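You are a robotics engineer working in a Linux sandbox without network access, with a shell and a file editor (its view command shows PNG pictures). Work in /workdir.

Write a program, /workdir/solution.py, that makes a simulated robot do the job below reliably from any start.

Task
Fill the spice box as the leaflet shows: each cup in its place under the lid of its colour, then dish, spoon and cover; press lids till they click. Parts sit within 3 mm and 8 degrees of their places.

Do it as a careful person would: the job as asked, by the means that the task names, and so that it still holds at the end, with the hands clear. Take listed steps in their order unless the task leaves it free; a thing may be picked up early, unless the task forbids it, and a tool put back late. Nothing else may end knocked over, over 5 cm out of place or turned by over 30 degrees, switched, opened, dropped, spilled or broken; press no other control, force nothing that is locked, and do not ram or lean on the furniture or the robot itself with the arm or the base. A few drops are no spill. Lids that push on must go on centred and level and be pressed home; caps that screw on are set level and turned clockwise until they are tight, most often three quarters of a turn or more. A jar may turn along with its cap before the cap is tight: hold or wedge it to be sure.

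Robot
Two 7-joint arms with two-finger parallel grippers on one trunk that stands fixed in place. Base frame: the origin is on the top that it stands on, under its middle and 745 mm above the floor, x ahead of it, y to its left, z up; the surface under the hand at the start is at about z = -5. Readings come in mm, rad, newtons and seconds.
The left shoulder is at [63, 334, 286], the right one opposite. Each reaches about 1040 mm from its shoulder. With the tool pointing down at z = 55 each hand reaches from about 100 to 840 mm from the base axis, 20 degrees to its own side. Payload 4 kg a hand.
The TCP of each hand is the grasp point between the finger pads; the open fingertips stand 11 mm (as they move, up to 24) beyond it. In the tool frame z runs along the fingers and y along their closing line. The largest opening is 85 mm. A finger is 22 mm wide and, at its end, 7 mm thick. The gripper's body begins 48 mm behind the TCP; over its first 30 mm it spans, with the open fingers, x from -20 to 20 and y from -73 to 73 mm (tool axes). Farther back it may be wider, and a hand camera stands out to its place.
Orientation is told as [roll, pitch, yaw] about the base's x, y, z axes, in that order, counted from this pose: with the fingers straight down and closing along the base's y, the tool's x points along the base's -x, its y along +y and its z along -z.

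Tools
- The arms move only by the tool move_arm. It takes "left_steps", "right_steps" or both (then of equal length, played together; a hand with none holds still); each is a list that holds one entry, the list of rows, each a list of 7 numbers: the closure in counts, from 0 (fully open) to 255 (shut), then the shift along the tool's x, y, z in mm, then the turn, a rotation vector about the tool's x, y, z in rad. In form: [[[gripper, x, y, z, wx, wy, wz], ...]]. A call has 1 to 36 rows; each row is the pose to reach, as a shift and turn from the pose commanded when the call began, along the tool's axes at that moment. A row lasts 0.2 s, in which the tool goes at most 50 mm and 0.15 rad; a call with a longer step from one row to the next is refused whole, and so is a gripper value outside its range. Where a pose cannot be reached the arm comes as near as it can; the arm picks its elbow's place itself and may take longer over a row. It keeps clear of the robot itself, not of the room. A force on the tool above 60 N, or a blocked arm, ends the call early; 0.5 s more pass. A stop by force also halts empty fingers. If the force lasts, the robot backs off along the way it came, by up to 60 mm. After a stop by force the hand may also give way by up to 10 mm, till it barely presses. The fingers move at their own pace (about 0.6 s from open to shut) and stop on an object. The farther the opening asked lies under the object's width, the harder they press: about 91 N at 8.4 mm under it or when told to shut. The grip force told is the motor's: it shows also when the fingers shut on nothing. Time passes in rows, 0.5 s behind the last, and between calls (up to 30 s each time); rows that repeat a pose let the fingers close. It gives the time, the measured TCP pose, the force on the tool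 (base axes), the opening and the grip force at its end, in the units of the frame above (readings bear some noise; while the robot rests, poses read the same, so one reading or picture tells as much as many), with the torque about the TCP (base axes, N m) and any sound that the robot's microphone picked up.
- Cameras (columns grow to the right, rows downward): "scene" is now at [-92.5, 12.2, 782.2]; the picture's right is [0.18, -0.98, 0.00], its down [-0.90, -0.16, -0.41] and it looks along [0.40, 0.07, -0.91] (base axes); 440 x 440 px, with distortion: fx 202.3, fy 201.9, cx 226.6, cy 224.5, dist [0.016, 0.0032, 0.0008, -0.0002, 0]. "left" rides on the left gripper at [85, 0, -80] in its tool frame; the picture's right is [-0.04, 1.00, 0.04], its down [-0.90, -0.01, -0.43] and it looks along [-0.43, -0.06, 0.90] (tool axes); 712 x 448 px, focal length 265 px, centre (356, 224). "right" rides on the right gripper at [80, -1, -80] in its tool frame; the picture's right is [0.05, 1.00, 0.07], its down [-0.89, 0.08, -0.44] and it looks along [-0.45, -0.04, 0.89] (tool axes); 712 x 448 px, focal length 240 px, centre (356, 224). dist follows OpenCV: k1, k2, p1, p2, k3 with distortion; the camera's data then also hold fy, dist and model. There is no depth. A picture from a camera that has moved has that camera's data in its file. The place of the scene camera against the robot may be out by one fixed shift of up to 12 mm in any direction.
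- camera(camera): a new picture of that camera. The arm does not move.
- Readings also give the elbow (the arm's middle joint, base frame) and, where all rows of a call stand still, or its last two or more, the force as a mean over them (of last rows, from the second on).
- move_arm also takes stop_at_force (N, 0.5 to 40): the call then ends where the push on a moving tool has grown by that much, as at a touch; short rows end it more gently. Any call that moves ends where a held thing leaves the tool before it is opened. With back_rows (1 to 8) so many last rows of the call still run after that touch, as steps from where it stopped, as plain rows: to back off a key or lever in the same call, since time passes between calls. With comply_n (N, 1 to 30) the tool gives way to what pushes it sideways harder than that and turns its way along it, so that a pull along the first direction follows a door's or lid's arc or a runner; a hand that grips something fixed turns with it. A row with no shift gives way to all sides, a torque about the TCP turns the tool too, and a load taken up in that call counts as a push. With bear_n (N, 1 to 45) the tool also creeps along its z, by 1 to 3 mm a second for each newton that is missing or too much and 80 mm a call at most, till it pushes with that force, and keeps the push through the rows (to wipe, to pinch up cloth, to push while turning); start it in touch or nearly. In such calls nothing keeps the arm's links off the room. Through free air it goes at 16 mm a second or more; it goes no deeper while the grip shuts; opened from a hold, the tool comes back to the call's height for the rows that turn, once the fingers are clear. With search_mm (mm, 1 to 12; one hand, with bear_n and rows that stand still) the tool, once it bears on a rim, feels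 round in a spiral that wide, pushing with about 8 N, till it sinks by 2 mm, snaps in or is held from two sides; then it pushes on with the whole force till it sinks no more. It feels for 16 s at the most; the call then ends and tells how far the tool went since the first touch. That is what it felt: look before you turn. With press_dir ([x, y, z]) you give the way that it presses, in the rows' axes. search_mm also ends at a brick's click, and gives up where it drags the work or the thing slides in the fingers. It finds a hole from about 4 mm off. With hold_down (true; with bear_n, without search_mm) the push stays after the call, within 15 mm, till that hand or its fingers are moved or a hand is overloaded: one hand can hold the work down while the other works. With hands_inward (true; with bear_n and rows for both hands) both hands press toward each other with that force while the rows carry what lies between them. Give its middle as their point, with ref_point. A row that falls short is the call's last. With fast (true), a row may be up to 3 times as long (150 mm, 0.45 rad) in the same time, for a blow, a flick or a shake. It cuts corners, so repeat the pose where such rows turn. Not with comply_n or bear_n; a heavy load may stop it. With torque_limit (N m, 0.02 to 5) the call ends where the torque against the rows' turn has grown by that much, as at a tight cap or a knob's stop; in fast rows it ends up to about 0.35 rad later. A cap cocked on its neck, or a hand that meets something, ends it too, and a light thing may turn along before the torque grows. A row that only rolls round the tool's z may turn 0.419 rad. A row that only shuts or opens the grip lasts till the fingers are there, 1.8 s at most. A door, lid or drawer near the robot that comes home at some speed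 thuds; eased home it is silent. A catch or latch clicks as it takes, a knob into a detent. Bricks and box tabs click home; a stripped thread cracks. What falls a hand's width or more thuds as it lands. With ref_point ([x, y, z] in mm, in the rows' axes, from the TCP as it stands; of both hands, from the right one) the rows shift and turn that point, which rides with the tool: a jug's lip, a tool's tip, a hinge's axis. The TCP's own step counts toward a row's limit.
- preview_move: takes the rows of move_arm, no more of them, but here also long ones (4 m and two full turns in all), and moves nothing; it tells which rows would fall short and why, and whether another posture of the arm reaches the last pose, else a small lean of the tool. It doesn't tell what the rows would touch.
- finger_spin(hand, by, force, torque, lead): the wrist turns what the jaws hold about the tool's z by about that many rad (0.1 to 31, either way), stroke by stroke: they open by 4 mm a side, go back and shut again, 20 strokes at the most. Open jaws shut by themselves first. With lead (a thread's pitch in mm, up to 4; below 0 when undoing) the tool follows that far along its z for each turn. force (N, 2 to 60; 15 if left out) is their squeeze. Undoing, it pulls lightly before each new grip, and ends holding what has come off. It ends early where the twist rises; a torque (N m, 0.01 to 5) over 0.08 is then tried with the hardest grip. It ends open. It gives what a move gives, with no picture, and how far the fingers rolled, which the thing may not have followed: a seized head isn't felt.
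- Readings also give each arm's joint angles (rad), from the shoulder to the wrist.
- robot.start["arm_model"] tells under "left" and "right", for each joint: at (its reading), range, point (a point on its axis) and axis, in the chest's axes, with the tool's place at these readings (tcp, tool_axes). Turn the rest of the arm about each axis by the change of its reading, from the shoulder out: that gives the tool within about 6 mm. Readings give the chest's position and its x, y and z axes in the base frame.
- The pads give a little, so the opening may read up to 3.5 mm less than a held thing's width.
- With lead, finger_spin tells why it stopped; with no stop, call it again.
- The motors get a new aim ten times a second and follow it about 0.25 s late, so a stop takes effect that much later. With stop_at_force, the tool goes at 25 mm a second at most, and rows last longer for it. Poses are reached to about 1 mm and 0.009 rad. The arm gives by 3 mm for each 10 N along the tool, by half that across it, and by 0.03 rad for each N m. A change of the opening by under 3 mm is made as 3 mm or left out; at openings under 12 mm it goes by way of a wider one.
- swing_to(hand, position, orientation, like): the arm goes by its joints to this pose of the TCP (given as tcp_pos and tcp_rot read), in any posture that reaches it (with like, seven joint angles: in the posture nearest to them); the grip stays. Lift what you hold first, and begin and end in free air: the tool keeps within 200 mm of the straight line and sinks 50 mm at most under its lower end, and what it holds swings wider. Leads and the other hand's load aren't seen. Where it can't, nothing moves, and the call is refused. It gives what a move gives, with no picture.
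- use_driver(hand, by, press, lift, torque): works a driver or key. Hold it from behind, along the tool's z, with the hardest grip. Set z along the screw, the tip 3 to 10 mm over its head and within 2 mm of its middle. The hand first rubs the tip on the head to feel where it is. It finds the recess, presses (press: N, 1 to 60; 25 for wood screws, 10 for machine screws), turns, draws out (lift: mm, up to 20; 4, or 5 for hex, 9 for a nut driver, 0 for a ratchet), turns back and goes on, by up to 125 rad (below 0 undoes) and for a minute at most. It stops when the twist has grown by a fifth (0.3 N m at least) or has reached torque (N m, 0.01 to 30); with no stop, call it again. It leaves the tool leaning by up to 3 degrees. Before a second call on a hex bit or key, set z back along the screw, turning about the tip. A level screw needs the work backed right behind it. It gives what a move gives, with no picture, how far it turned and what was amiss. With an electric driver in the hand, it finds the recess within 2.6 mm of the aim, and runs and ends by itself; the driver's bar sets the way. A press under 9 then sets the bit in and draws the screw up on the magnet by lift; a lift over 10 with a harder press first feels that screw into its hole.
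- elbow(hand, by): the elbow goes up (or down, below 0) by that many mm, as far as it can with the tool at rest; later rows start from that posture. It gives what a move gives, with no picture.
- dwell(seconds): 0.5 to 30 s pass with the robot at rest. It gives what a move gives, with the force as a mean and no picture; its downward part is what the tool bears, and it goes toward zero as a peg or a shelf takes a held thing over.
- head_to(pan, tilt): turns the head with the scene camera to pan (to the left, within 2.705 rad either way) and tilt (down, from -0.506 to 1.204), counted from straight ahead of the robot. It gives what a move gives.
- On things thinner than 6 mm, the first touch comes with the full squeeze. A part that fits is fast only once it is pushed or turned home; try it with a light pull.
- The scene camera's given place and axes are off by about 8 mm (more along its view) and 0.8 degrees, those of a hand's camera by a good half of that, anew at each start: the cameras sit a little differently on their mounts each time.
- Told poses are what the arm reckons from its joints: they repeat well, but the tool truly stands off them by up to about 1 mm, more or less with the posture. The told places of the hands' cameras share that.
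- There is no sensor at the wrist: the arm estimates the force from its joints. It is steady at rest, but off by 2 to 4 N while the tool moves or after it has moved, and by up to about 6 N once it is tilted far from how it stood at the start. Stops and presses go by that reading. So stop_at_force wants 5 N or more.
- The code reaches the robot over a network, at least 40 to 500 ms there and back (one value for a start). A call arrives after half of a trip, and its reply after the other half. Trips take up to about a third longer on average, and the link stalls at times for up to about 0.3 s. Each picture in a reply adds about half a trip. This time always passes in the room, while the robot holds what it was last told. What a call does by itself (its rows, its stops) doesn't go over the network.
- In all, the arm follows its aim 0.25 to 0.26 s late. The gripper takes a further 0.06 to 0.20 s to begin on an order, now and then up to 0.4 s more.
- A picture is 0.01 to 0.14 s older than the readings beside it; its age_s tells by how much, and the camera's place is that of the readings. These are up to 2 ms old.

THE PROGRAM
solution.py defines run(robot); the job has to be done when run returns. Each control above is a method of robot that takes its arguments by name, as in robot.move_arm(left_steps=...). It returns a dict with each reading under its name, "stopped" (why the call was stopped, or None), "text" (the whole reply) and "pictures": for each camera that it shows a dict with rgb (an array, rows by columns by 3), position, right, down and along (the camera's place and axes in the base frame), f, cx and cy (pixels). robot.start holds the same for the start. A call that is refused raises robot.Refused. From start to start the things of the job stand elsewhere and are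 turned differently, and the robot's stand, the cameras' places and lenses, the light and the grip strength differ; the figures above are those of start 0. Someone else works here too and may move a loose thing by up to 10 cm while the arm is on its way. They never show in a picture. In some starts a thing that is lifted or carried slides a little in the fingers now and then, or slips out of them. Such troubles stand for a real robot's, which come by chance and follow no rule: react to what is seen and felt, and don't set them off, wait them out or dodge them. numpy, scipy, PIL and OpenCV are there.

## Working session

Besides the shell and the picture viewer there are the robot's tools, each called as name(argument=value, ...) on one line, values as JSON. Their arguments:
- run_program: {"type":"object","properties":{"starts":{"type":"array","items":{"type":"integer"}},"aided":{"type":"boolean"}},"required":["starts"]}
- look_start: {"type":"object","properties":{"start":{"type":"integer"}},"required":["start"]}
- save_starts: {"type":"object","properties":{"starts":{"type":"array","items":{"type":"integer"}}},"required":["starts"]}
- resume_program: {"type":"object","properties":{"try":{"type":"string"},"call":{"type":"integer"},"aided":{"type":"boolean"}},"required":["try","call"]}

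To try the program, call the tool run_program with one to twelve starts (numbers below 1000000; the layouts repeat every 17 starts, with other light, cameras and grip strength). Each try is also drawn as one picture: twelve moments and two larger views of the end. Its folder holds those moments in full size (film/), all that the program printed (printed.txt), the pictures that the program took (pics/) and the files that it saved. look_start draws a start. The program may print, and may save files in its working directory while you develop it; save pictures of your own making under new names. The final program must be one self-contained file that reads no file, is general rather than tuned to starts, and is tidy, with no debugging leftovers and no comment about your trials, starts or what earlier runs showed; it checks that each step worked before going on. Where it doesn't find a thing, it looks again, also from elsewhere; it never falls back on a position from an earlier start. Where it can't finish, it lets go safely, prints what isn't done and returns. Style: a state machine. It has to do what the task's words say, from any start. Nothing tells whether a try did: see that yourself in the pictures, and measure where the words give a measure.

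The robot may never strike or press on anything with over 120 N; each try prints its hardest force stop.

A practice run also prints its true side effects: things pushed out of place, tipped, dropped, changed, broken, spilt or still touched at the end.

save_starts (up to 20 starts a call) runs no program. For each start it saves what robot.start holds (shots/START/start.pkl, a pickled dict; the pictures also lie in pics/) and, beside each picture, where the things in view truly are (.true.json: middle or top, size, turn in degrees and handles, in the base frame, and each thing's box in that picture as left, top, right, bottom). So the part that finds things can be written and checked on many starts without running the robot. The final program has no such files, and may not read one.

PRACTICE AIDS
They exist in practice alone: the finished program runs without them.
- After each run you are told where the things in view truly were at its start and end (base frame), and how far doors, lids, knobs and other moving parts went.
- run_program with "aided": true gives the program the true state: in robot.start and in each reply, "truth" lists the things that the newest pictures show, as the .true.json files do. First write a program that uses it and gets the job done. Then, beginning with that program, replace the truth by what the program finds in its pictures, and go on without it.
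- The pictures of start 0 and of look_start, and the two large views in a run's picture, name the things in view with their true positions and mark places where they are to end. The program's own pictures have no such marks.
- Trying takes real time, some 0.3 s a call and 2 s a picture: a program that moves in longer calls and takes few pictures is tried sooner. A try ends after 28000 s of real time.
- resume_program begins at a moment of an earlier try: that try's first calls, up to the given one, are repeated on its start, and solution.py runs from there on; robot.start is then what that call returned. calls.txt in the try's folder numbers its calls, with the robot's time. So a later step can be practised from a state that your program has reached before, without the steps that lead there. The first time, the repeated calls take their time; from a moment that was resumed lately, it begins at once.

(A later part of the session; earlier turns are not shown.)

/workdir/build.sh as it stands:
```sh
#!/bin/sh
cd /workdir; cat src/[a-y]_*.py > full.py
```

```bash
cd /workdir && cat src/i_pilot.py src/j_plan.py; cat dev_log.py util.py
```

```text
# ---------------------------------------------------------------- getting about

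class Pilot:
    """Plans and makes the arms' moves through free air. One arm works while the other waits at its home."""

    def __init__(self, rig, bench):
        self.rig, self.bench = rig, bench

    def solids(self, arm, skip=(), other_at_home=True):
        other = self.rig.other(arm)
        return self.bench.solids(skip) + TRUNK + arm.base + other.rods(other.home if other_at_home else None)

    @staticmethod
    def body(arm, tool, hand):
        """Balls that cover the arm at a pose, from half way up its upper link to the given balls of the hand."""
        upper, fore, wrist = (rod.beads() for rod in arm.links(tool, arm.elbow(tool)))
        return np.concatenate([upper[len(upper) // 2:], fore, wrist, carried(tool, hand)])

    def margin(self, arm, tools, hand, solids):
        return clearance(np.concatenate([self.body(arm, tool, hand) for tool in tools]), solids)

    def route(self, arm, goal):
        """A clear way to a pose: straight if it is near, else up, round the arm's base and down; or None."""
        hand, solids = np.concatenate([arm.hand_beads(arm.opening), arm.load]), self.solids(arm, other_at_home=False)
        step = CARRY_STEP if len(arm.load) else ROW_STEP
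        ends = [arm.aim, goal]
        needed = min(8.0, self.margin(arm, ends, hand, solids) - 0.5)
        if np.linalg.norm(goal[:3, 3] - arm.aim[:3, 3]) < 80 and angle_between(*ends) < 0.3:
            path = straight(*ends, step / 2)
            if self.margin(arm, path, hand, solids) >= needed:
                return path
        lifts = [max(0.0, self.bench.ceiling - carried(tool, hand)[:, 2].min()) for tool in ends]
        for higher, outward in ((0, 0), (60, 0), (40, 120), (40, -120), (160, 0), (160, 150), (160, -150)):
            first, last = (shifted(tool, UP * lift) for tool, lift in zip(ends, lifts))
            a, b, bulge = arm.to_polar(first), arm.to_polar(last), np.array([0, outward, higher, 0, 0, 0])
            a[5] += 2 * np.pi * np.round((arm.winding - a[5]) / (2 * np.pi))
            across = paced(lambda t: arm.from_polar(a + t * (b - a) + np.sin(np.pi * t) * bulge), step)
            least_slack = min(0.0, arm.slack(first), arm.slack(last)) - 3
            if min(map(arm.slack, across)) >= least_slack and self.margin(arm, across, hand, solids) >= needed:
                return straight(arm.aim, first, step)[:-1] + across[:-1] + straight(last, goal, step)
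        return None

    def travel(self, arm, goal, then=()):
        """Goes to a pose if there is a way to it and on through the poses in then; tells whether there was."""
        other = self.rig.other(arm)
        if goal is not arm.home and not self.park(other):
            raise Setback(f"the {other.side} arm finds no way home")
        path = self.route(arm, goal)
        if path is None or not arm.can_follow(path + [p for a, b in zip([goal, *then], then) for p in straight(a, b)]):
            return False
        if not arm.follow(path + [goal]):
            raise Setback(f"the {arm.side} arm was stopped on its way: {self.rig.readings['stopped']}")
        arm.trim()
        return True

    def rise(self, arm):
        """Lifts the hand, with what it holds, straight up to where it can travel."""
        lowest = carried(arm.pose, np.concatenate([arm.hand_beads(arm.opening), arm.load]))[:, 2].min()
        if lowest < self.bench.ceiling:
            arm.go(shifted(arm.aim, UP * (self.bench.ceiling - lowest + arm.pose[2, 3] - arm.aim[2, 3])), 12)
            arm.trim()

    @staticmethod
    def is_home(arm):
        return np.linalg.norm(arm.pose[:3, 3] - arm.home[:3, 3]) < 15

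    def park(self, arm):
        """Takes an arm home and raises its elbow out of the other's way; tells whether it got there."""
        if not self.is_home(arm) and self.travel(arm, arm.home):
            if np.linalg.norm(arm.read("elbow") - arm.elbow(arm.pose)) > 30:
                self.rig.call("elbow", hand=arm.side, by=100.0)
        return self.is_home(arm)

    def choose_home(self, arm):
        """A folded pose that is clear of the room and leaves the board to the other arm."""
        solids, hand = self.bench.solids() + TRUNK, arm.hand_beads(FULL_OPENING)
        middle = self.bench.board.frame[:3, 3]

        def worth(tool):
            return (4 * min(self.margin(arm, [tool], hand, solids), 60) + min(flat_distance(tool[:3, 3], middle), 520)
                    + min(flat_distance(tool[:3, 3], self.rig.other(arm).shoulder), 880)
                    - 40 * abs(arm.to_polar(tool)[0]))

        arm.home = max((arm.from_polar([azimuth, 290, HOME_HEIGHT, 0, 0, 0]) for azimuth in np.arange(-1.6, 1.7, 0.1)),
                       key=worth)

    def vantages(self, arm, target, distance, direction=-UP, roll=None):
        """Reachable poses from which a hand's camera looks at a point, each with its cost."""
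        gaze, now = arm.camera[:3, :3] @ unit([0, -0.18, 1]), arm.to_polar(arm.aim)[5] if roll is None else roll
        for side, lean in itertools.product(np.arange(0, 2 * np.pi, np.pi / 12), (0, 0.3, -0.3, 0.6)):
            axes = pointing_down(side, lean)
            tool = pose(target - axes @ (distance * gaze + arm.camera[:3, 3]), axes)
            ease = arm.ease(tool)
            if ease > 5:
                askew = np.arccos(np.clip(axes @ gaze @ direction, -1, 1))
                yield askew + abs(lean) + 0.15 * abs(arm.to_polar(tool)[5] - now) + 3 / ease, tool

    def look_at(self, target, distance, direction=-UP, arms=None, roll=None):
        """A hand's view of a point, or None if neither hand gets one."""
        options = [(cost + flat_distance(target, arm.shoulder) / 600, arm, tool) for arm in arms or self.rig.arms
                   for cost, tool in self.vantages(arm, target, distance, direction, roll)]
        for _, arm, tool in sorted(options, key=lambda option: option[0]):
            if self.margin(arm, [tool], arm.hand_beads(FULL_OPENING), self.solids(arm)) > 15:
                arm.opening = FULL_OPENING
                if self.travel(arm, tool):
                    return self.bench.note(arm.look())
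        return None


# ---------------------------------------------------------------- planning a transfer

Stance = namedtuple("Stance", "cost tool drop", defaults=[0.0])
Transfer = namedtuple("Transfer", "part arm grip pick put drop spot cost")


def backed_off(tool, by):
    """A pose drawn back as nearly upward as the planes of the pads allow."""
    return shifted(tool, by * unit(UP - tool[:3, 1] * tool[2, 1]))


def aligned(frame, part):
    """The part's pose; for a round one, turned about its axis to lie nearest to the given frame."""
    return pose(part.centre, turn_between(frame[:3, 2], part.frame[:3, 2]) @ frame[:3, :3]) if part.ROUND else part.frame


class Planner:
    """Chooses the arm, the grip and the poses for moving a part: to its place, or else to a free spot on the way."""

    def __init__(self, pilot):
        self.pilot, self.bench, self.arms = pilot, pilot.bench, pilot.rig.arms
        self.failed = []

    def overlook(self, tool, part):
        """The pose from which the hand sees both what it holds and where it will set that down."""
        return shifted(tool, UP * (self.bench.ceiling - part.beads()[:, 2].min()) - 30 * heading(bearing(tool[:3, 0])))

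    def stances(self, arm, part, grip, putting):
        """The clear poses, cheapest first, in which an arm takes or leaves a part that stands like this one."""
        solids = self.pilot.solids(arm, skip=[part.name])
        solids = [s for s in solids if not isinstance(s, Drum) or s.distance(part.centre) < 220]
        screens = [known.solids()[0] for name, known in self.bench.parts.items() if name != part.name]
        hand = arm.hand_beads(grip.release if putting else grip.opening)
        rim = part.place(circle(part.RADIUS, 0, 16)[:, :3])
        yaws = bearing(part.frame[2]) + np.arange(0, 2 * np.pi, np.pi / 12) if part.ROUND else [0.0]
        drops = range(0, 18, 2) if putting and grip.for_fitting and isinstance(part, Cup) else [0]
        found = []
        for yaw in yaws:
            tool = part.frame @ pose(rotation=turn(UP * yaw)) @ grip.tool
            above = self.overlook(tool, part) if putting else backed_off(tool, HOVER)
            ease = min(arm.ease(tool), arm.ease(above)) if tool[2, 2] < -0.45 else 0
            room = self.pilot.margin(arm, [above], hand, solids) if ease > 0 else 0
            for drop in drops if room > 4 else ():
                lowest = backed_off(tool, drop + (0.5 if drop else 3))
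                margin = self.pilot.margin(arm, [lowest, backed_off(lowest, 20)], hand, solids)
                if margin >= 1:
                    cost = grip.risk + 3 / min(margin, 12) + 20 / room + 15 / (ease + 5) + 0.1 * drop
                    cost += 0.2 * abs(arm.to_polar(tool)[5]) + 3 * hidden(rim, apply(above, arm.camera[:3, 3]), screens).mean()
                    cost += 3 * sum(flat_distance(tool[:3, 3], bad[:3, 3]) < 20 and angle_between(tool, bad) < 0.5
                                    for bad in self.failed)
                    found.append(Stance(cost, tool, drop))
                    break
        return sorted(found, key=lambda stance: stance.cost)

    def best_transfer(self, part, picks, goal, spot=None):
        """The cheapest way to bring a part, from one of these picks, to stand like goal."""
        options = []
        for (arm, grip), takes in picks.items():
            puts = self.stances(arm, goal, grip, True) if takes and (grip.for_fitting or spot is not None) else []
            for take, put in itertools.product(takes[:10], puts[:10]):
                roll = abs(arm.to_polar(take.tool)[5] - arm.to_polar(put.tool)[5])
                cost = take.cost + put.cost + (0.15 + 2 * abs(grip.lean)) * roll + 0.7 * self.pilot.is_home(arm)
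                options.append(Transfer(part, arm, grip, take.tool, put.tool, put.drop, spot, cost))
        return min(options, key=lambda transfer: transfer.cost, default=None)

    def free_spots(self, part):
        """Level poses on the board or before it, well clear of all else; those on the part's way to the tin first."""
        board, solids = self.bench.board, self.bench.solids([part.name]) + TRUNK
        reach = np.hypot(*(part.at(pose()).beads()[:, :2].T)).max()
        space = np.concatenate([circle(r, 4, 24)[:, :3] for r in np.arange(reach + 25, 0, -16)])
        shunned = [part.centre] + [bad[:3, 3] for bad in self.failed]
        spots = []
        for point in level_grid(board.frame, np.arange(-300, 130, 25), np.arange(-400, 401, 25)).reshape(-1, 3):
            inset = board.inset(point)
            point = point - UP * BOARD_THICK * (inset < 0)
            if (abs(inset) > reach + 8 and all(flat_distance(point, other) > 50 for other in shunned)
                    and clearance(beads(space + point, 3), solids) > 0):
                spots.append(pose(point + UP * part.FOOT * part.scale, turn(UP * part.values[5])))
        return sorted(spots, key=lambda spot: flat_distance(spot[:3, 3], part.centre)
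                      + flat_distance(spot[:3, 3], self.bench.tin.centre))

    def picks(self, part, grips):
        return {(arm, grip): self.stances(arm, part, grip, False) for arm in self.arms for grip in grips}

    def to_place(self, part, picks):
        return self.best_transfer(part, picks, part.at(self.bench.place_of(part)))

    def to_free_spot(self, part, picks):
        """A transfer to a spot from which some hand can fit the part, or at least take it."""
        finishes = [(arm, grip) for arm in self.arms for grip in part.grips() if not grip.risk]
        if part.name in self.bench.undone()[0]:
            goal = part.at(self.bench.place_of(part))
            finishes = [(arm, grip) for arm, grip in finishes if self.stances(arm, goal, grip, True)] or finishes
        spots = [spot for spot in (self.free_spots(part) if any(picks.values()) else ())
                 if any(arm.slack(spot @ grip.tool) > 12 for arm, grip in finishes)]
        for spot in spots[:10] + spots[10:100:3]:
            relay = self.best_transfer(part, picks, part.at(spot), spot)
            if relay and any(self.stances(arm, part.at(spot), grip, False) for arm, grip in finishes):
                return relay
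        return None

    def plan(self, part):
        """The next transfer that gets a part nearer to being fitted, or None."""
        direct = self.to_place(part, self.picks(part, [grip for grip in part.grips() if grip.for_fitting]))
        if direct and direct.grip.risk < 5:
            return direct
        relay = self.to_free_spot(part, self.picks(part, part.grips()))
        return relay if relay and not (direct and direct.grip.risk <= relay.grip.risk) else direct

    def nudge(self, part):
        """A way to take hold of a fitted part where it stands, or None."""
        picks = self.picks(part, [grip for grip in part.grips() if grip.for_fitting])
        options = [Transfer(part, arm, grip, takes[0].tool, None, 0, None, takes[0].cost)
                   for (arm, grip), takes in picks.items() if takes]
        return min(options, key=lambda transfer: transfer.cost, default=None)

    def make_room(self, part):
        """A transfer that takes a loose neighbour away from a part, or None."""
        for name, other in self.bench.parts.items():
            if name not in ["tin", part.name] + self.bench.fitted and clearance(part.beads(), other.solids()) < 40:
                transfer = self.to_free_spot(other, self.picks(other, other.grips()))
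                if transfer:
                    return transfer
        return None


import pickle as _pk, time as _time, traceback as _tb
class _Logged:
    def __init__(s, robot):
        s._r = robot; s.start = robot.start; s.Refused = robot.Refused; s.log = [('start', {}, s._slim(robot.start))]; s.truth = {}; s._t(robot.start)
    def _slim(s, r):
        r = dict(r)
        if r.get('pictures'): r['pictures'] = {c: {**p, 'rgb': cv2.imencode('.png', p['rgb'])[1]} for c, p in r['pictures'].items()}
        return r
    def _t(s, r):
        for t in r.get('truth') or []: s.truth[t['name']] = t
    def __getattr__(s, n):
        f = getattr(s._r, n)
        def g(**kw):
            try: r = f(**kw)
            except s.Refused as e:
                s.log.append((n, kw, {'refused': str(e)})); print('REFUSED', n, str(e)[:200]); raise
            s.log.append((n, kw, s._slim(r))); s._t(r); return r
        return g
_run = run
def run(robot):
    global ROBOT
    ROBOT = r = _Logged(robot)
    try: _run(r)
    except Exception: print(_tb.format_exc()[-1500:])
    finally: _pk.dump(r.log, open('log.pkl', 'wb')); _pk.dump(_SN, open('snap.pkl', 'wb'))
np.set_printoptions(suppress=True, precision=1, linewidth=200)
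def _true(part):
    for n, t in ROBOT.truth.items():
        w = n.split()
        if (w[0] + ' ' + w[-1] if w[-1] in ('cup', 'lid') else w[-1]) == part.name: return t
def _err(part):
    t = _true(part)
    return t and ((part.place([29.5, 0, 1.2]) if type(part) is Spoon else part.place([0, 0, (part.TOP - part.FOOT) / 2])) - t['centre'], round(np.degrees(tilt_of(part.frame))), t['tilt'])
def _fmt(e): return '' if not e else f'err{e[0]} tilt {e[1]}/{e[2]}'
def _wrap(name):
    f = getattr(Job, name)
    def g(self):
        n0 = len(ROBOT.log) - 1
        _snap(self, name, n0)
        try: return f(self)
        finally:
            try:
                t = self.transfer; x = ''
                if name == 'choose' and t: x = f'{t.part.name} {t.arm.side} lean {t.grip.lean} w {t.grip.width:.1f} drop {t.drop} {"RELAY" if t.spot is not None else ""}'
                if name in ('approach', 'inspect'): x = _fmt(_err(t.part)) + f' sup {support(t.part, t.part.views[:1]):.2f}'
                if name == 'inspect': x += f' off {t.part.centre - self.bench.place_of(t.part)[:3, 3]}'
                if name == 'grasp': x = f'width {t.arm.read("width")} f {t.arm.read("finger_force")}'
                if name == 'sight' and self.hold: x = f'hold {self.hold.values * [1, 1, 57]} q {_Q[0]:.2f} held {_fmt(_err(t.part.at(t.arm.pose @ self.hold.frame)))} tin {_fmt(_err(self.bench.tin))}'
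                if name in ('measure_cups', 'nudge'): x = ' '.join(p.colour[:3] + str(self.bench.cup_error(p)[:2]) for p in self.bench.cup_tops())
                if name in ('set_down', 'press'): x = f'dz {t.arm.pose[:3, 3] - self.seat[:3, 3]} F {t.arm.read("ft_force")} {self.rig.sounds}'
                if name in ('survey', 'search'): x = f's {self.bench.tin.scale:.3f} n {len(self.bench.parts)}'
                if name not in ('carry', 'release', 'line_up'): print(f'#{n0} {self.rig.readings["time_s"]:.0f}s {name} {x}')
            except Exception as e: print('dbg', name, repr(e))
    g.__name__ = name; setattr(Job, name, g)
for _n in 'survey search search_box sight measure_cups nudge choose approach grasp carry line_up set_down press release inspect recover'.split(): _wrap(_n)
import builtins as _b
_OUT = []
def print(*a):
    s = ' '.join(map(str, a)); _OUT.append(s); open('out.txt', 'w').write('\n'.join(_OUT) + '\n')
    if not s.startswith(('#', 'Setback')): _b.print(s[-600:] if 'Trace' in s or 'File' in s else s[:50])
_Q = [0]; _fh = fit_hold
def fit_hold(h, v):
    _Q[0] = _fh(h, v); return _Q[0]
_SN = []
def _snap(j, name, n):
    b, A, t = j.bench, j.rig.arms, j.transfer
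    if b and b.leaflet: _SN.append(copy.deepcopy(dict(n=n, name=name, board=b.board.values, leaflet=b.leaflet.values, size=b.size.values, whites=[b.whites[a.mount] for a in A], bearings=b.bearings,
        parts={k: (type(p).__name__, p.colour, p.frame) for k, p in b.parts.items()}, last=b.last_seen, fitted=b.fitted, arms=[(a.mount.values, a.home, a.aim, a.opening, a.load) for a in A], failed=j.planner.failed,
        transfer=t and (type(t.part).__name__, t.part.colour, t.part.frame, A.index(t.arm), t.grip.__dict__, *t[3:]), hold=j.hold and j.hold.values)))
import pickle,json,numpy as np,cv2
def truth(s):
    th={}
    for c in ['scene','left','right']:
        for t in json.load(open(f'/workdir/shots/{s}/pics/000_{c}.true.json'))['things']: th[t['name']]=t
    return th
def start(s): return pickle.load(open(f'/workdir/shots/{s}/start.pkl','rb'))
def mont(ims,cols=2,out='/workdir/tmp/a.png',scale=1.0):
    ims=[cv2.imread(i) if isinstance(i,str) else i for i in ims]
    h=max(i.shape[0] for i in ims); w=max(i.shape[1] for i in ims)
    rows=(len(ims)+cols-1)//cols
    M=np.zeros((rows*h,cols*w,3),np.uint8)
    for k,i in enumerate(ims):
        if i.ndim==2: i=np.dstack([i]*3)
        M[k//cols*h:k//cols*h+i.shape[0],k%cols*w:k%cols*w+i.shape[1]]=i
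    if scale!=1: M=cv2.resize(M,None,fx=scale,fy=scale,interpolation=cv2.INTER_CUBIC if scale>1 else cv2.INTER_AREA)
    cv2.imwrite(out,M)
np.set_printoptions(suppress=True,linewidth=200)
def log(run):
    L=pickle.load(open(f'/workdir/runs/{run}/log.pkl','rb'))
    for n,kw,r in L:
        for p in (r.get('pictures') or {}).values(): p['rgb']=cv2.imdecode(p['rgb'],-1)
    return L
RUNS=['013_start4','013_start6','013_start7','013_start14','013_start20','014_start0','014_start1','014_start5','014_start8','014_start13','014_start33']
def load(run,F):
    import types
    L=log(run); rig=F.Rig(types.SimpleNamespace(start=L[0][2])); T={}; views=[]; pads=[]
    for a in rig.arms:
        v=F.View(L[0][2]['pictures'][a.side],a.mount,a.pose); P=F.Pads(a.read('width')); F.seat_camera(P,v); pads.append((P,v))
    end=False
    for n,kw,r in L:
        if 'left_tcp_pos' in r: rig.readings=r
        for t in r.get('truth') or []: T[t['name']]=t
        end|=n=='head_to'
        for a in rig.arms:
            if a.side in (r.get('pictures') or {}) and not end: views.append(a.look(r['pictures'][a.side]))
    return L,rig,views,pads,T
def short(n):
    w=n.split()
    if w[-1] in('cup','lid'): return w[0]+' '+w[-1]
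    return w[-1]
def crop(F,v,shape,size=260,pad=1.25,draw=True):
    c=shape.outline(v); px,sh=v.sees(shape.place(c[:,:3],v)); lo,hi=px.min(0),px.max(0); m=(lo+hi)/2; k=size/(pad*(hi-lo).max())
    im=cv2.warpAffine(v.rgb[...,::-1],np.array([[k,0,size/2-k*m[0]],[0,k,size/2-k*m[1]]]),(size,size),flags=cv2.INTER_CUBIC)
    if draw:
        for p in px[sh]: cv2.circle(im,tuple(np.round((p-m)*k+size/2).astype(int)),1,(255,0,255),-1)
    return im
def true_centre(F,n,t,s):
    K={'cup':F.Cup,'lid':F.Lid,'tin':F.Tin,'dish':F.Dish,'cover':F.Cover,'spoon':F.Spoon}.get(n.split()[-1])
    return K, (np.array(t['centre'])+[0,0,(K.FOOT-K.TOP)/2*s] if K else None)
def surveyed(run,F):
    L,rig,views,pads,T=load(run,F)
    rig.readings=L[0][2]; board,q=F.find_board(rig.look(L[0][2]['pictures']['scene']))
    job=F.Job.__new__(F.Job); job.rig=rig; job.bench=b=F.Bench(board); job.pilot=F.Pilot(rig,b); job.planner=F.Planner(job.pilot); job.pad_views=pads
    for a in rig.arms: job.pilot.choose_home(a)
    job.first_views=views[:2]; job.tour=lambda:views[2:-1]; job.pilot.look_at=lambda *a,**k:views[-1]; job.setbacks=0
    job.survey(); T={**truth(int(run.split('start')[1])),**T}
    return job,b,views,T
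def sub(path, old, new):
    s=open(path).read(); assert s.count(old)==1,(path,old,s.count(old)); open(path,'w').write(s.replace(old,new))
def restore(run,n,F,name=None):
    import types
    L=log(run); S=[s for s in pickle.load(open(f'/workdir/runs/{run}/snap.pkl','rb')) if s['n']<=n and name in (None,s['name'])][-1]
    job=F.Job(types.SimpleNamespace(start=L[0][2])); rig=job.rig
    b=job.bench=F.Bench(F.Board(0,0,0)); b.board.values[:]=S['board']; b.leaflet=F.Leaflet((0,0,0),0); b.leaflet.values[:]=S['leaflet']; b.size.values[:]=S['size']
    b.bearings,b.last_seen,b.fitted=S['bearings'],S['last'],S['fitted']
    mk=lambda K,c,f: getattr(F,K)(b.size,colour=c).at(f)
    b.parts={k:mk(*v) for k,v in S['parts'].items()}
    for a,w,v in zip(rig.arms,S['whites'],S['arms']): a.mount.values[:],a.home,a.aim,a.opening,a.load=v; b.whites[a.mount]=w
    job.pilot=F.Pilot(rig,b); job.planner=F.Planner(job.pilot); job.planner.failed=S['failed']; t=S['transfer']
    if t:
        g=F.Grip.__new__(F.Grip); g.__dict__=t[4]; p=mk(*t[:3]); job.transfer=F.Transfer(b.parts.get(p.name,p),rig.arms[t[3]],g,*t[5:])
        if S['hold'] is not None: job.hold=F.Hold(job.part,g,S['hold'])
    def at(i): rig.readings=[r for _,_,r in L[:i+1] if 'left_tcp_pos' in r][-1]
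    def view(i):
        while not L[i][2].get('pictures'): i+=1
        at(i); (c,p),=L[i][2]['pictures'].items(); v=b.note(rig.arms[c=='right'].look(p)); v.truth={short(t['name']):t for t in L[i][2].get('truth') or []}; v.i=i; at(n); return v
    at(n); return job,b,view,L
```

```bash
cd /workdir && cat src/k_job.py
```

```text
# ---------------------------------------------------------------- the job

class Job:
    """The state machine: each state is a method that does one thing, checks it, and returns the next state."""

    def __init__(self, robot):
        self.rig = Rig(robot)
        self.bench = self.pilot = self.planner = None
        self.pad_views, self.first_views = [], []
        self.transfer = self.hold = self.seat = None
        self.drop = 0.0
        self.not_found = set()
        self.setbacks = self.tries = 0
        self.nudges = Counter()
        self.cups_measured = False

    def run(self):
        state = self.prepare
        while state:
            try:
                state = state()
            except (Setback, self.rig.robot.Refused) as trouble:
                print(f"Setback in {state.__name__}: {trouble}")
                self.setbacks += 1
                state = self.recover if self.setbacks <= MOST_SETBACKS else self.give_up
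                state = state if self.setbacks <= MOST_SETBACKS + 2 else self.report

    @property
    def arm(self):
        return self.transfer.arm

    @property
    def part(self):
        return self.transfer.part

    # -------- getting to know the bench

    def prepare(self):
        """Finds how the hands' cameras sit and where the board lies, and clears the arms away."""
        pictures = self.rig.robot.start["pictures"]
        for arm in self.rig.arms:
            self.pad_views.append((Pads(arm.read("width")), View(pictures[arm.side], arm.mount, arm.pose)))
            seat_camera(*self.pad_views[-1])
        board, clearness = find_board(self.rig.look(pictures["scene"]))
        self.bench = Bench(board)
        self.pilot = Pilot(self.rig, self.bench)
        self.planner = Planner(self.pilot)
        self.first_views = [arm.look(pictures[arm.side]) for arm in self.rig.arms]
        for arm in self.rig.arms:
            self.pilot.choose_home(arm)
        return self.survey

    def tour(self):
        """Views of the whole bench from above."""
        board, views = self.bench.board, []
        for arm in self.rig.arms:
            for spot in apply(board.frame, [(x, y, 0) for x, y in SURVEY_SPOTS]):
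                if flat_distance(spot, arm.shoulder) < flat_distance(spot, self.rig.other(arm).shoulder):
                    views.append(self.pilot.look_at(spot, 330, arms=[arm]))
            for roll, y in ((-1.3, 90), (1.3, -90)):
                views.append(self.pilot.look_at(apply(board.frame, (20, y, 30)), 300, arms=[arm], roll=roll))
        return [view for view in views if view]

    def survey(self):
        """Finds the tin and the scale of the set, reads the leaflet, and finds the other parts."""
        bench, frame = self.bench, self.bench.board.frame
        views = self.first_views + self.tour()
        reading = self.pilot.look_at(apply(frame, (290, -30, 160)), 290, frame[:3, :3] @ [0.75, 0, -0.66])
        tin = gauge_tin(bench.board, bench.size, views)
        shared = [bench.size] + [arm.mount for arm in self.rig.arms]
        fit([(tin, view) for view in best_views(tin, views, 9)] + self.pad_views * 3, (8, 6, 5, 4, 3, 3, 2, 2, 1.4, 1), shared)
        board = refine_board(bench.board, tin.centre[2] - Tin.FOOT * tin.scale, views)
        _, leaflet = find_leaflet(board, views[:2] + [views[-1], reading])
        bench.whites = {arm.mount: paper_white(leaflet, [view for view in views + [reading] if view.mount is arm.mount])
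                        for arm in self.rig.arms}
        white = paper_white(leaflet, [reading])
        _, bearings = read_ring(leaflet, reading, white)
        bearings["spoon"] = read_spoon(leaflet, reading, white)
        right = bearing(leaflet.frame[:3, 0])
        bench.bearings = {name: None if angle is None else angle + right for name, angle in bearings.items()}
        bench.board, bench.leaflet, bench.parts = board, leaflet, {"tin": tin}
        bench.take_stock(views, *SURVEY_REGION)
        fit([(part, view) for part in bench.parts.values() for view in best_views(part, views, 6)] + self.pad_views * 3,
            (2, 1.4, 1, 1), shared)
        return self.choose

    def look_round(self, point, distance):
        """Views of a point from two sides, which change from setback to setback."""
        rolls = wrap(np.array([-1.0, 1.0]) + 0.8 * self.setbacks)
        return [view for roll in rolls if (view := self.pilot.look_at(point, distance, roll=roll))]

    def search_box(self):
        """Finds the box again."""
        self.bench.find_box(self.look_round(self.bench.tin.centre, 300))
        if self.bench.box_lost:
            raise Setback("the box is not to be seen")
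        return self.choose

    def search(self):
        """Looks for a missing part: round where it was last, else all over the bench."""
        bench = self.bench
        name = next(name for name in bench.missing() if name not in self.not_found)
        if name in bench.last_seen:
            x, y, _ = apply(inverse(bench.board.frame), bench.last_seen[name])
            views = self.look_round(apply(bench.board.frame, (x, y, 20)), 290)
            for level in (-4, 12, 26, 40, 58, 74):
                if name not in bench.parts:
                    bench.take_stock(views, (x - 230, x + 230), (y - 230, y + 230), [level])
        if name not in bench.parts:
            bench.take_stock(self.tour(), *SURVEY_REGION)
        if name not in bench.parts:
            self.not_found.add(name)
        return self.choose

    # -------- moving one part

    def choose(self):
        """Plans the next transfer of the first step that is not done."""
        bench, self.transfer = self.bench, None
        if not bench.undone():
            return self.withdraw
        if bench.box_lost:
            return self.search_box
        if set(bench.missing()) - self.not_found:
            return self.search
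        step = bench.undone()[0]
        if step == ["dish"] and not self.cups_measured:
            return self.measure_cups
        for top in sorted(bench.cup_tops(), key=lambda top: -np.linalg.norm(bench.cup_error(top))):
            limit = NUDGE_LIMIT if step == ["dish"] else PLACE_LIMIT if step[0].endswith("cup") else np.inf
            if np.linalg.norm(bench.cup_error(top)) > limit and self.nudges[top.name] < MOST_NUDGES:
                self.nudges[top.name] += 1
                self.transfer = self.planner.nudge(top)
                if self.transfer:
                    return self.nudge
        for plan, name in itertools.product((self.planner.plan, self.planner.make_room), step):
            self.transfer = plan(bench.parts[name]) if name in bench.parts else None
            if self.transfer:
                return self.approach
        self.not_found -= set(step)
        for name in set(step) & set(bench.parts):
            bench.forget(name)
        raise Setback(f"no hand can get at the {step[0]}")

    def hover(self):
        arm, pick = self.arm, self.transfer.pick
        arm.opening = self.transfer.grip.opening
        if not self.pilot.travel(arm, backed_off(pick, HOVER), [pick]):
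            self.planner.failed.append(pick)
            raise Setback(f"the {arm.side} arm finds no way to the {self.part.name}")

    def approach(self):
        """Goes over the part and looks whether it is still there."""
        part, before = self.part, self.part.frame
        self.hover()
        if not self.bench.confirm(part, self.bench.note(self.arm.look())):
            self.bench.forget(part.name)
            raise Setback(f"the {part.name} is no longer where it was")
        if np.linalg.norm(part.centre - before[:3, 3]) > 6 or angle_between(before, part.frame) > 0.15:
            raise Setback(f"the {part.name} lies a little differently")
        return self.grasp

    def feel_to(self, goal, step):
        """Moves slowly till the hand is there or touches something; gives how far short of the goal it is."""
        way = unit(goal[:3, 3] - self.arm.aim[:3, 3])
        self.arm.go(goal, step, stop_at_force=TOUCH_FORCE)
        return float((goal[:3, 3] - self.arm.pose[:3, 3]) @ way)

    def is_holding(self):
        width = self.transfer.grip.width
        return max(width - 4, 2.5) < self.arm.read("width") < width + 2.5

    def take_hold(self):
        """Lowers the fingers round the grip, shuts them and checks the width."""
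        arm, part, grip = self.arm, self.part, self.transfer.grip
        tool = aligned(self.transfer.pick @ inverse(grip.tool), part) @ grip.tool
        near = backed_off(tool, 20)
        came_near = arm.follow(straight(arm.aim, near, 16) + [near])
        arm.trim()
        if not came_near or self.feel_to(tool, 3) > 2.5:
            raise Setback(f"the fingers met something on their way to the {part.name}")
        arm.set_opening(0)
        if not self.is_holding():
            raise Setback(f"the fingers shut to {arm.read('width')} mm on the {part.name}")

    def let_go(self):
        """Opens the fingers and draws them up."""
        arm = self.arm
        arm.set_opening(self.transfer.grip.release)
        clear, away = (backed_off(arm.aim, height) for height in (14, 75))
        arm.follow(straight(arm.aim, clear, 7)[:-1] + straight(clear, away, 22) + [away])

    def grasp(self):
        """Takes the part and lifts it a little."""
        arm, part = self.arm, self.part
        self.bench.forget(part.name)
        self.planner.failed.append(self.transfer.pick)
        self.take_hold()
        self.planner.failed.pop()
        self.hold, self.tries = Hold(part, self.transfer.grip), 0
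        arm.load = part.at(self.hold.frame).beads()
        if not arm.go(backed_off(arm.aim, 15), 8):
            raise Setback(f"the {part.name} did not come up: {self.rig.readings['stopped']}")
        return self.carry

    def carry(self):
        """Brings the part over where it is to go."""
        arm, put = self.arm, self.transfer.put
        if not self.pilot.travel(arm, self.planner.overlook(put, self.part.at(put @ self.hold.frame)), [put]):
            self.planner.failed.append(put)
            raise Setback(f"the {arm.side} arm finds no way with the {self.part.name}")
        return self.sight

    def sight(self):
        """Sees how the part sits in the fingers, and where the box stands."""
        arm, part, hold = self.arm, self.part, self.hold
        view = self.bench.note(arm.look())
        if not self.is_holding() or fit_hold(hold, view) < 0.2:
            raise Setback(f"the {part.name} is not seen in the fingers")
        arm.load = part.at(hold.frame).beads()
        view.hide_solid(apply(view.tool, arm.load[:, :3]))
        if self.transfer.spot is None and not self.bench.confirm_box(view):
            self.bench.find_box([view])
            raise Setback("the box is no longer where it was")
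        if hold.has_slid:
            raise Setback(f"the {part.name} has slid in the fingers")
        return self.line_up

    def line_up(self):
        """Lowers the part to just over where it is to rest, keeping off the tin's wall."""
        arm, part, bench, fitting = self.arm, self.part, self.bench, self.transfer.spot is None
        planned = self.transfer.put @ inverse(self.transfer.grip.tool)
        goal = part.at(bench.aim_for(part) if fitting else self.transfer.spot)
        self.seat = aligned(planned, goal) @ inverse(self.hold.frame)
        self.drop = self.transfer.drop and self.transfer.drop - self.hold.values[1]
        entry = shifted(self.seat, UP * (part.DIP * part.scale + 5))
        inward = (bench.tin.centre - goal.centre) * [0.1, 0.1, 0] * fitting
        over = shifted(entry, inward + UP * max(0.0, arm.aim[2, 3] - entry[2, 3]))
        corners = [arm.aim, over, shifted(entry, inward), entry]
        if not arm.follow([p for a, b in zip(corners, corners[1:]) for p in straight(a, b, 14)] + [entry]):
            raise Setback(f"the {part.name} was stopped over its place: {self.rig.readings['stopped']}")
        arm.trim()
        return self.press if fitting and part.CLICKS else self.set_down

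    def set_down(self):
        """Lowers the part till it rests; where the fingers have no room beside a cup, till they are over the rims."""
        past = -self.drop if self.drop else 2.5
        high = self.feel_to(shifted(self.seat, -UP * past), 2.2) - max(past, 0)
        if high > 3.5 and self.is_holding():
            self.planner.failed.append(self.transfer.put)
            raise Setback(f"the {self.part.name} met something {high:.0f} mm over its place")
        return self.release

    def press(self):
        """Sets a lid on and pushes, harder step by step and against the arm's sideways give, till it clicks."""
        arm, unloaded = self.arm, self.arm.read("ft_force")[2]
        self.rig.sounds = ""
        if self.feel_to(shifted(self.seat, -UP * 2), 2.2) > 2 + self.part.DIP * self.part.scale + 2:
            raise Setback(f"the {self.part.name} met something over its place")
        start, touch, depth, give = arm.aim, arm.pose[:3, 3], 0.0, np.zeros(3)
        while not self.rig.heard_click() and arm.read("ft_force")[2] - unloaded < PRESS_FORCE and depth < 28:
            depth += 2.5
            arm.follow([shifted(start, -(UP + give) * (depth - lag)) for lag in (1.2, 0, 0)])
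            give += (arm.pose[:3, 3] - touch) * [1, 1, 0] / depth
        arm.go(shifted(start, UP * (arm.pose[2, 3] - start[2, 3])), 5)
        if not self.rig.heard_click():
            raise Setback(f"the {self.part.name} does not click")
        return self.release

    def release(self):
        """Leaves the part where it rests."""
        arm, part = self.arm, self.part
        part.frame, part.views = shifted(arm.pose @ self.hold.frame, -UP * self.drop), []
        self.bench.parts[part.name] = part
        self.hold, arm.load = None, arm.load[:0]
        self.let_go()
        return self.inspect if self.transfer.spot is None else self.choose

    def inspect(self):
        """Looks whether the part sits in its place."""
        bench, part = self.bench, self.part
        view = bench.note(self.arm.look())
        if part.RADIUS < Tin.INNER:
            bench.confirm_box(view)
        part.frame = pose([*part.centre[:2], bench.place_of(part)[2, 3]], turn(UP * part.values[5]))
        seen = refit_level(part, [view])
        if not part.CLICKS and not (seen and bench.in_place(part, 6 if isinstance(part, Cup) else PLACE_LIMIT)):
            bench.forget(part.name)
            raise Setback(f"the {part.name} is not seen in its place")
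        bench.fitted.append(part.name)
        self.setbacks = 0
        self.planner.failed.clear()
        return self.choose

    def measure_cups(self):
        """Measures from two sides where the closed cups stand, before the dish hides them."""
        bench, errors = self.bench, {}
        for view in self.look_round(bench.tin.centre, 190):
            if not bench.confirm_box(view):
                raise Setback("the box is no longer where it was")
            for lid in bench.cup_tops():
                if refit_level(lid, [view]):
                    errors.setdefault(lid, []).append(bench.cup_error(lid))
        for lid, seen in errors.items():
            lid.frame = shifted(lid.frame, np.mean(seen, axis=0) - bench.cup_error(lid))
        bench.follow_ring()
        self.cups_measured = True
        return self.choose

    def nudge(self):
        """Slides a cup that stands off its place into it."""
        bench, top = self.bench, self.part
        self.cups_measured = False
        self.hover()
        if not bench.confirm_box(bench.note(self.arm.look())):
            raise Setback("the box is no longer where it was")
        self.take_hold()
        self.feel_to(shifted(self.arm.aim, -bench.cup_error(top)), 1)
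        top.frame = shifted(top.frame, -bench.cup_error(top))
        self.let_go()
        bench.confirm_box(bench.note(self.arm.look()))
        return self.choose

    # -------- trouble and the end

    def recover(self):
        """Backs off. A part that is still held gets one more try at its place, then it is put aside for a new grip."""
        if self.bench is None:
            return self.prepare
        if self.transfer:
            self.rig.call("dwell", seconds=0.5)
            if self.hold and not self.is_holding():
                self.bench.last_seen[self.part.name] = (self.arm.pose @ self.hold.frame)[:3, 3]
                self.hold, self.arm.load = None, self.arm.load[:0]
            if not self.hold:
                self.arm.set_opening(max(self.arm.opening, self.arm.read("width") + 6 * (self.arm.opening == 0)))
        for arm in self.rig.arms:
            self.pilot.rise(arm)
        if not self.hold:
            return self.choose if self.bench.leaflet else self.survey
        self.tries += 1
        self.hold = Hold(self.part, self.hold.as_grip())
        held = {(self.arm, self.hold.grip): [Stance(0.0, self.arm.aim)]}
        again = self.tries < 3 and self.transfer.spot is None and not self.bench.box_lost
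        onward = (again and self.planner.to_place(self.part, held)) or self.planner.to_free_spot(self.part, held)
        self.transfer = onward or self.transfer
        return self.carry if onward else self.give_up

    def give_up(self):
        """Lowers what is held till it rests, and lets go."""
        self.setbacks = max(self.setbacks, MOST_SETBACKS)
        if self.hold:
            lowest = carried(self.arm.aim, self.arm.load)[:, 2].min()
            self.feel_to(shifted(self.arm.aim, UP * (self.bench.board.values[2] - BOARD_THICK - 3 - lowest)), 3)
            self.hold, self.arm.load = None, self.arm.load[:0]
            self.let_go()
        return self.withdraw if self.pilot else self.report

    def withdraw(self):
        """Takes the hands away."""
        for arm in self.rig.arms:
            self.pilot.rise(arm)
            self.pilot.park(arm)
        return self.report

    def report(self):
        undone = sum(self.bench.undone(), []) if self.bench else ["all parts"]
        print(f"Not fitted: {', '.join(undone)}." if undone else "The spice box is filled and closed.")


def run(robot):
    Job(robot).run()
```

```bash
cd /workdir && sh build.sh && cat full.py dev_log.py > solution.py && python -c "import solution" && ls runs | tail -5
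```

```text
016_start0
016_start1
016_start2
016_start3
017_start2
```

run_program(starts=[0,1,2,3], aided=true)

```text
start 0: the program ran to its end; ended at 1285 s after 736 calls; force stops 0; side effects: none; picture: runs/018_start0/film.png
truly, at the start (base frame, mm): spice tin middle [398.0, 21.0, 35.0], turned -91.0 degrees; yellow turmeric cup middle [165.0, 290.0, 11.0], turned -86.0 degrees; red chilli cup middle [426.0, 461.0, 17.0], turned 118.0 degrees; green coriander cup middle [117.0, 193.0, 11.0], turned -115.0 degrees; white ginger cup middle [498.0, 371.0, 18.0], turned -107.0 degrees; blue mustard cup middle [255.0, 152.0, 18.0], turned -2.0 degrees; orange cumin cup middle [368.0, 372.0, 18.0], turned -27.0 degrees; black pepper cup middle [253.0, 405.0, 18.0], turned 49.0 degrees; inner dish middle [423.0, 242.0, 11.0], turned -28.0 degrees; brass spice spoon middle [266.0, 64.0, 8.0], turned -93.0 degrees; yellow cup lid middle [311.0, -324.0, 12.0], turned 177.0 degrees; red cup lid middle [554.0, -286.0, 4.0], turned 50.0 degrees; green cup lid middle [175.0, -98.0, 9.0], turned 85.0 degrees; white cup lid middle [100.0, -203.0, 4.0], turned 148.0 degrees; blue cup lid middle [199.0, -292.0, 12.0], turned -107.0 degrees; orange cup lid middle [379.0, -283.0, 12.0], turned -77.0 degrees
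truly, at the end (base frame, mm): spice tin middle [398.0, 22.0, 35.0], turned -91.0 degrees; yellow turmeric cup middle [398.0, 22.0, 22.0], turned -162.0 degrees; red chilli cup middle [427.0, -18.0, 22.0], turned 53.0 degrees; green coriander cup middle [447.0, 25.0, 22.0], turned -134.0 degrees; white ginger cup middle [418.0, 67.0, 22.0], turned 142.0 degrees; blue mustard cup middle [369.0, 61.0, 22.0], turned -15.0 degrees; orange cumin cup middle [705.0, 624.0, 18.0], turned -142.0 degrees; black pepper cup middle [377.0, -21.0, 22.0], turned 35.0 degrees; inner dish middle [423.0, 242.0, 11.0], turned -28.0 degrees; brass spice spoon middle [266.0, 64.0, 8.0], turned -93.0 degrees; yellow cup lid middle [311.0, -324.0, 12.0], turned 177.0 degrees; red cup lid middle [554.0, -286.0, 4.0], turned 50.0 degrees; green cup lid middle [175.0, -98.0, 9.0], turned 85.0 degrees; white cup lid middle [100.0, -203.0, 4.0], turned 148.0 degrees; blue cup lid middle [199.0, -292.0, 12.0], turned -107.0 degrees; orange cup lid middle [379.0, -283.0, 12.0], turned -77.0 degrees
Not fitted: orange cup, yellow lid, red lid, green

start 1: the program ran to its end; ended at 815 s after 471 calls; force stops 0; side effects: none; picture: runs/018_start1/film.png
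truly, at the start (base frame, mm): spice tin middle [367.0, 121.0, 45.0], turned 98.0 degrees; yellow turmeric cup middle [264.0, 229.0, 26.0], turned 17.0 degrees; red chilli cup middle [436.0, 537.0, 23.0], turned 80.0 degrees; green coriander cup middle [170.0, 340.0, 18.0], turned -148.0 degrees; white ginger cup middle [240.0, 292.0, 26.0], turned 173.0 degrees; blue mustard cup middle [343.0, 462.0, 26.0], turned 60.0 degrees; orange cumin cup middle [123.0, 443.0, 18.0], turned -56.0 degrees; black pepper cup middle [525.0, 493.0, 24.0], turned -54.0 degrees; inner dish middle [398.0, 327.0, 16.0], turned 101.0 degrees; brass spice spoon middle [227.0, 131.0, 13.0], turned -96.0 degrees; yellow cup lid middle [236.0, -28.0, 18.0], turned 14.0 degrees; red cup lid middle [503.0, -234.0, 17.0], turned -124.0 degrees; green cup lid middle [401.0, -231.0, 18.0], turned -114.0 degrees; white cup lid middle [203.0, -194.0, 18.0], turned -175.0 degrees; blue cup lid middle [319.0, -283.0, 15.0], turned 82.0 degrees; orange cup lid middle [143.0, -3.0, 11.0], turned -54.0 degrees
truly, at the end (base frame, mm): spice tin middle [367.0, 121.0, 45.0], turned 98.0 degrees; yellow turmeric cup middle [264.0, 229.0, 26.0], turned 17.0 degrees; red chilli cup middle [436.0, 537.0, 23.0], turned 80.0 degrees; green coriander cup middle [170.0, 340.0, 18.0], turned -148.0 degrees; white ginger cup middle [240.0, 292.0, 26.0], turned 173.0 degrees; blue mustard cup middle [343.0, 462.0, 26.0], turned 60.0 degrees; orange cumin cup middle [123.0, 443.0, 18.0], turned -56.0 degrees; black pepper cup middle [525.0, 493.0, 24.0], turned -54.0 degrees; inner dish middle [398.0, 327.0, 16.0], turned 101.0 degrees; brass spice spoon middle [227.0, 131.0, 13.0], turned -96.0 degrees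; yellow cup lid middle [236.0, -28.0, 18.0], turned 14.0 degrees; red cup lid middle [503.0, -234.0, 17.0], turned -124.0 degrees; green cup lid middle [401.0, -231.0, 18.0], turned -114.0 degrees; white cup lid middle [203.0, -194.0, 18.0], turned -175.0 degrees; blue cup lid middle [319.0, -283.0, 15.0], turned 82.0 degrees; orange cup lid middle [143.0, -3.0, 11.0], turned -54.0 degrees
dbg survey KeyError('tin')
dbg survey KeyError('tin')
dbg survey KeyError('tin')
dbg survey KeyError('tin')
dbg survey KeyError('tin')
dbg survey KeyError('tin')
dbg survey KeyError('tin')
dbg survey KeyError('tin')
dbg survey KeyError('tin')
dbg survey KeyError('tin')
dbg survey KeyError('tin')
Not fitted: yellow cup, red cup, green cup, white

start 2: the program ran to its end; ended at 887 s after 427 calls; force stops 0; side effects: none; picture: runs/018_start2/film.png
truly, at the start (base frame, mm): spice tin middle [351.0, -11.0, 37.0], turned -89.0 degrees; yellow turmeric cup middle [11.0, 182.0, 11.0], turned -143.0 degrees; red chilli cup middle [351.0, 394.0, 19.0], turned -18.0 degrees; green coriander cup middle [254.0, 256.0, 19.0], turned -119.0 degrees; white ginger cup middle [217.0, 71.0, 19.0], turned 43.0 degrees; blue mustard cup middle [305.0, 316.0, 19.0], turned -179.0 degrees; orange cumin cup middle [475.0, 337.0, 19.0], turned 13.0 degrees; black pepper cup middle [255.0, 137.0, 19.0], turned -144.0 degrees; inner dish middle [394.0, 172.0, 11.0], turned 79.0 degrees; brass spice spoon middle [221.0, -4.0, 7.0], turned 80.0 degrees; yellow cup lid middle [200.0, -247.0, 12.0], turned -177.0 degrees; red cup lid middle [553.0, -325.0, 4.0], turned -138.0 degrees; green cup lid middle [224.0, -370.0, 12.0], turned 86.0 degrees; white cup lid middle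 [333.0, -354.0, 12.0], turned 128.0 degrees; blue cup lid middle [242.0, -103.0, 12.0], turned 42.0 degrees; orange cup lid middle [114.0, -139.0, 4.0], turned 152.0 degrees
truly, at the end (base frame, mm): spice tin middle [351.0, -11.0, 37.0], turned -89.0 degrees; inner dish middle [350.0, -11.0, 66.0], turned 72.0 degrees; brass spice spoon middle [221.0, -4.0, 7.0], turned 80.0 degrees; spice tin cover middle [362.0, -191.0, 17.0], turned 41.0 degrees; red tray middle [191.0, -678.0, 4.0], turned -84.0 degrees
Not fitted: spoon, cover.

start 3: the program ran to its end; ended at 723 s after 407 calls; force stops 0; side effects: none; picture: runs/018_start3/film.png
truly, at the start (base frame, mm): spice tin middle [406.0, -255.0, 42.0], turned -66.0 degrees; yellow turmeric cup middle [180.0, 12.0, 23.0], turned -49.0 degrees; red chilli cup middle [383.0, 145.0, 23.0], turned -144.0 degrees; green coriander cup middle [139.0, -190.0, 16.0], turned 101.0 degrees; white ginger cup middle [287.0, 29.0, 23.0], turned 37.0 degrees; blue mustard cup middle [190.0, 109.0, 23.0], turned 70.0 degrees; orange cumin cup middle [242.0, -198.0, 23.0], turned 116.0 degrees; black pepper cup middle [470.0, 77.0, 23.0], turned -69.0 degrees; inner dish middle [388.0, -60.0, 14.0], turned -48.0 degrees; brass spice spoon middle [258.0, -304.0, 10.0], turned 89.0 degrees; yellow cup lid middle [270.0, -401.0, 16.0], turned -29.0 degrees; red cup lid middle [519.0, -695.0, 15.0], turned 57.0 degrees; blue cup lid middle [382.0, -623.0, 16.0], turned 67.0 degrees; orange cup lid middle [448.0, -636.0, 16.0], turned 11.0 degrees; black cup lid middle [147.0, -665.0, 8.0], turned 5.0 degrees; spice tin cover middle [408.0, -479.0, 21.0], turned -88.0 degrees
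truly, at the end (base frame, mm): spice tin middle [406.0, -254.0, 42.0], turned -66.0 degrees; inner dish middle [407.0, -255.0, 73.0], turned -77.0 degrees; brass spice spoon middle [381.0, -274.0, 74.0], turned -143.0 degrees; spice tin cover middle [408.0, -479.0, 21.0], turned -88.0 degrees
Not fitted: spoon, cover.
```

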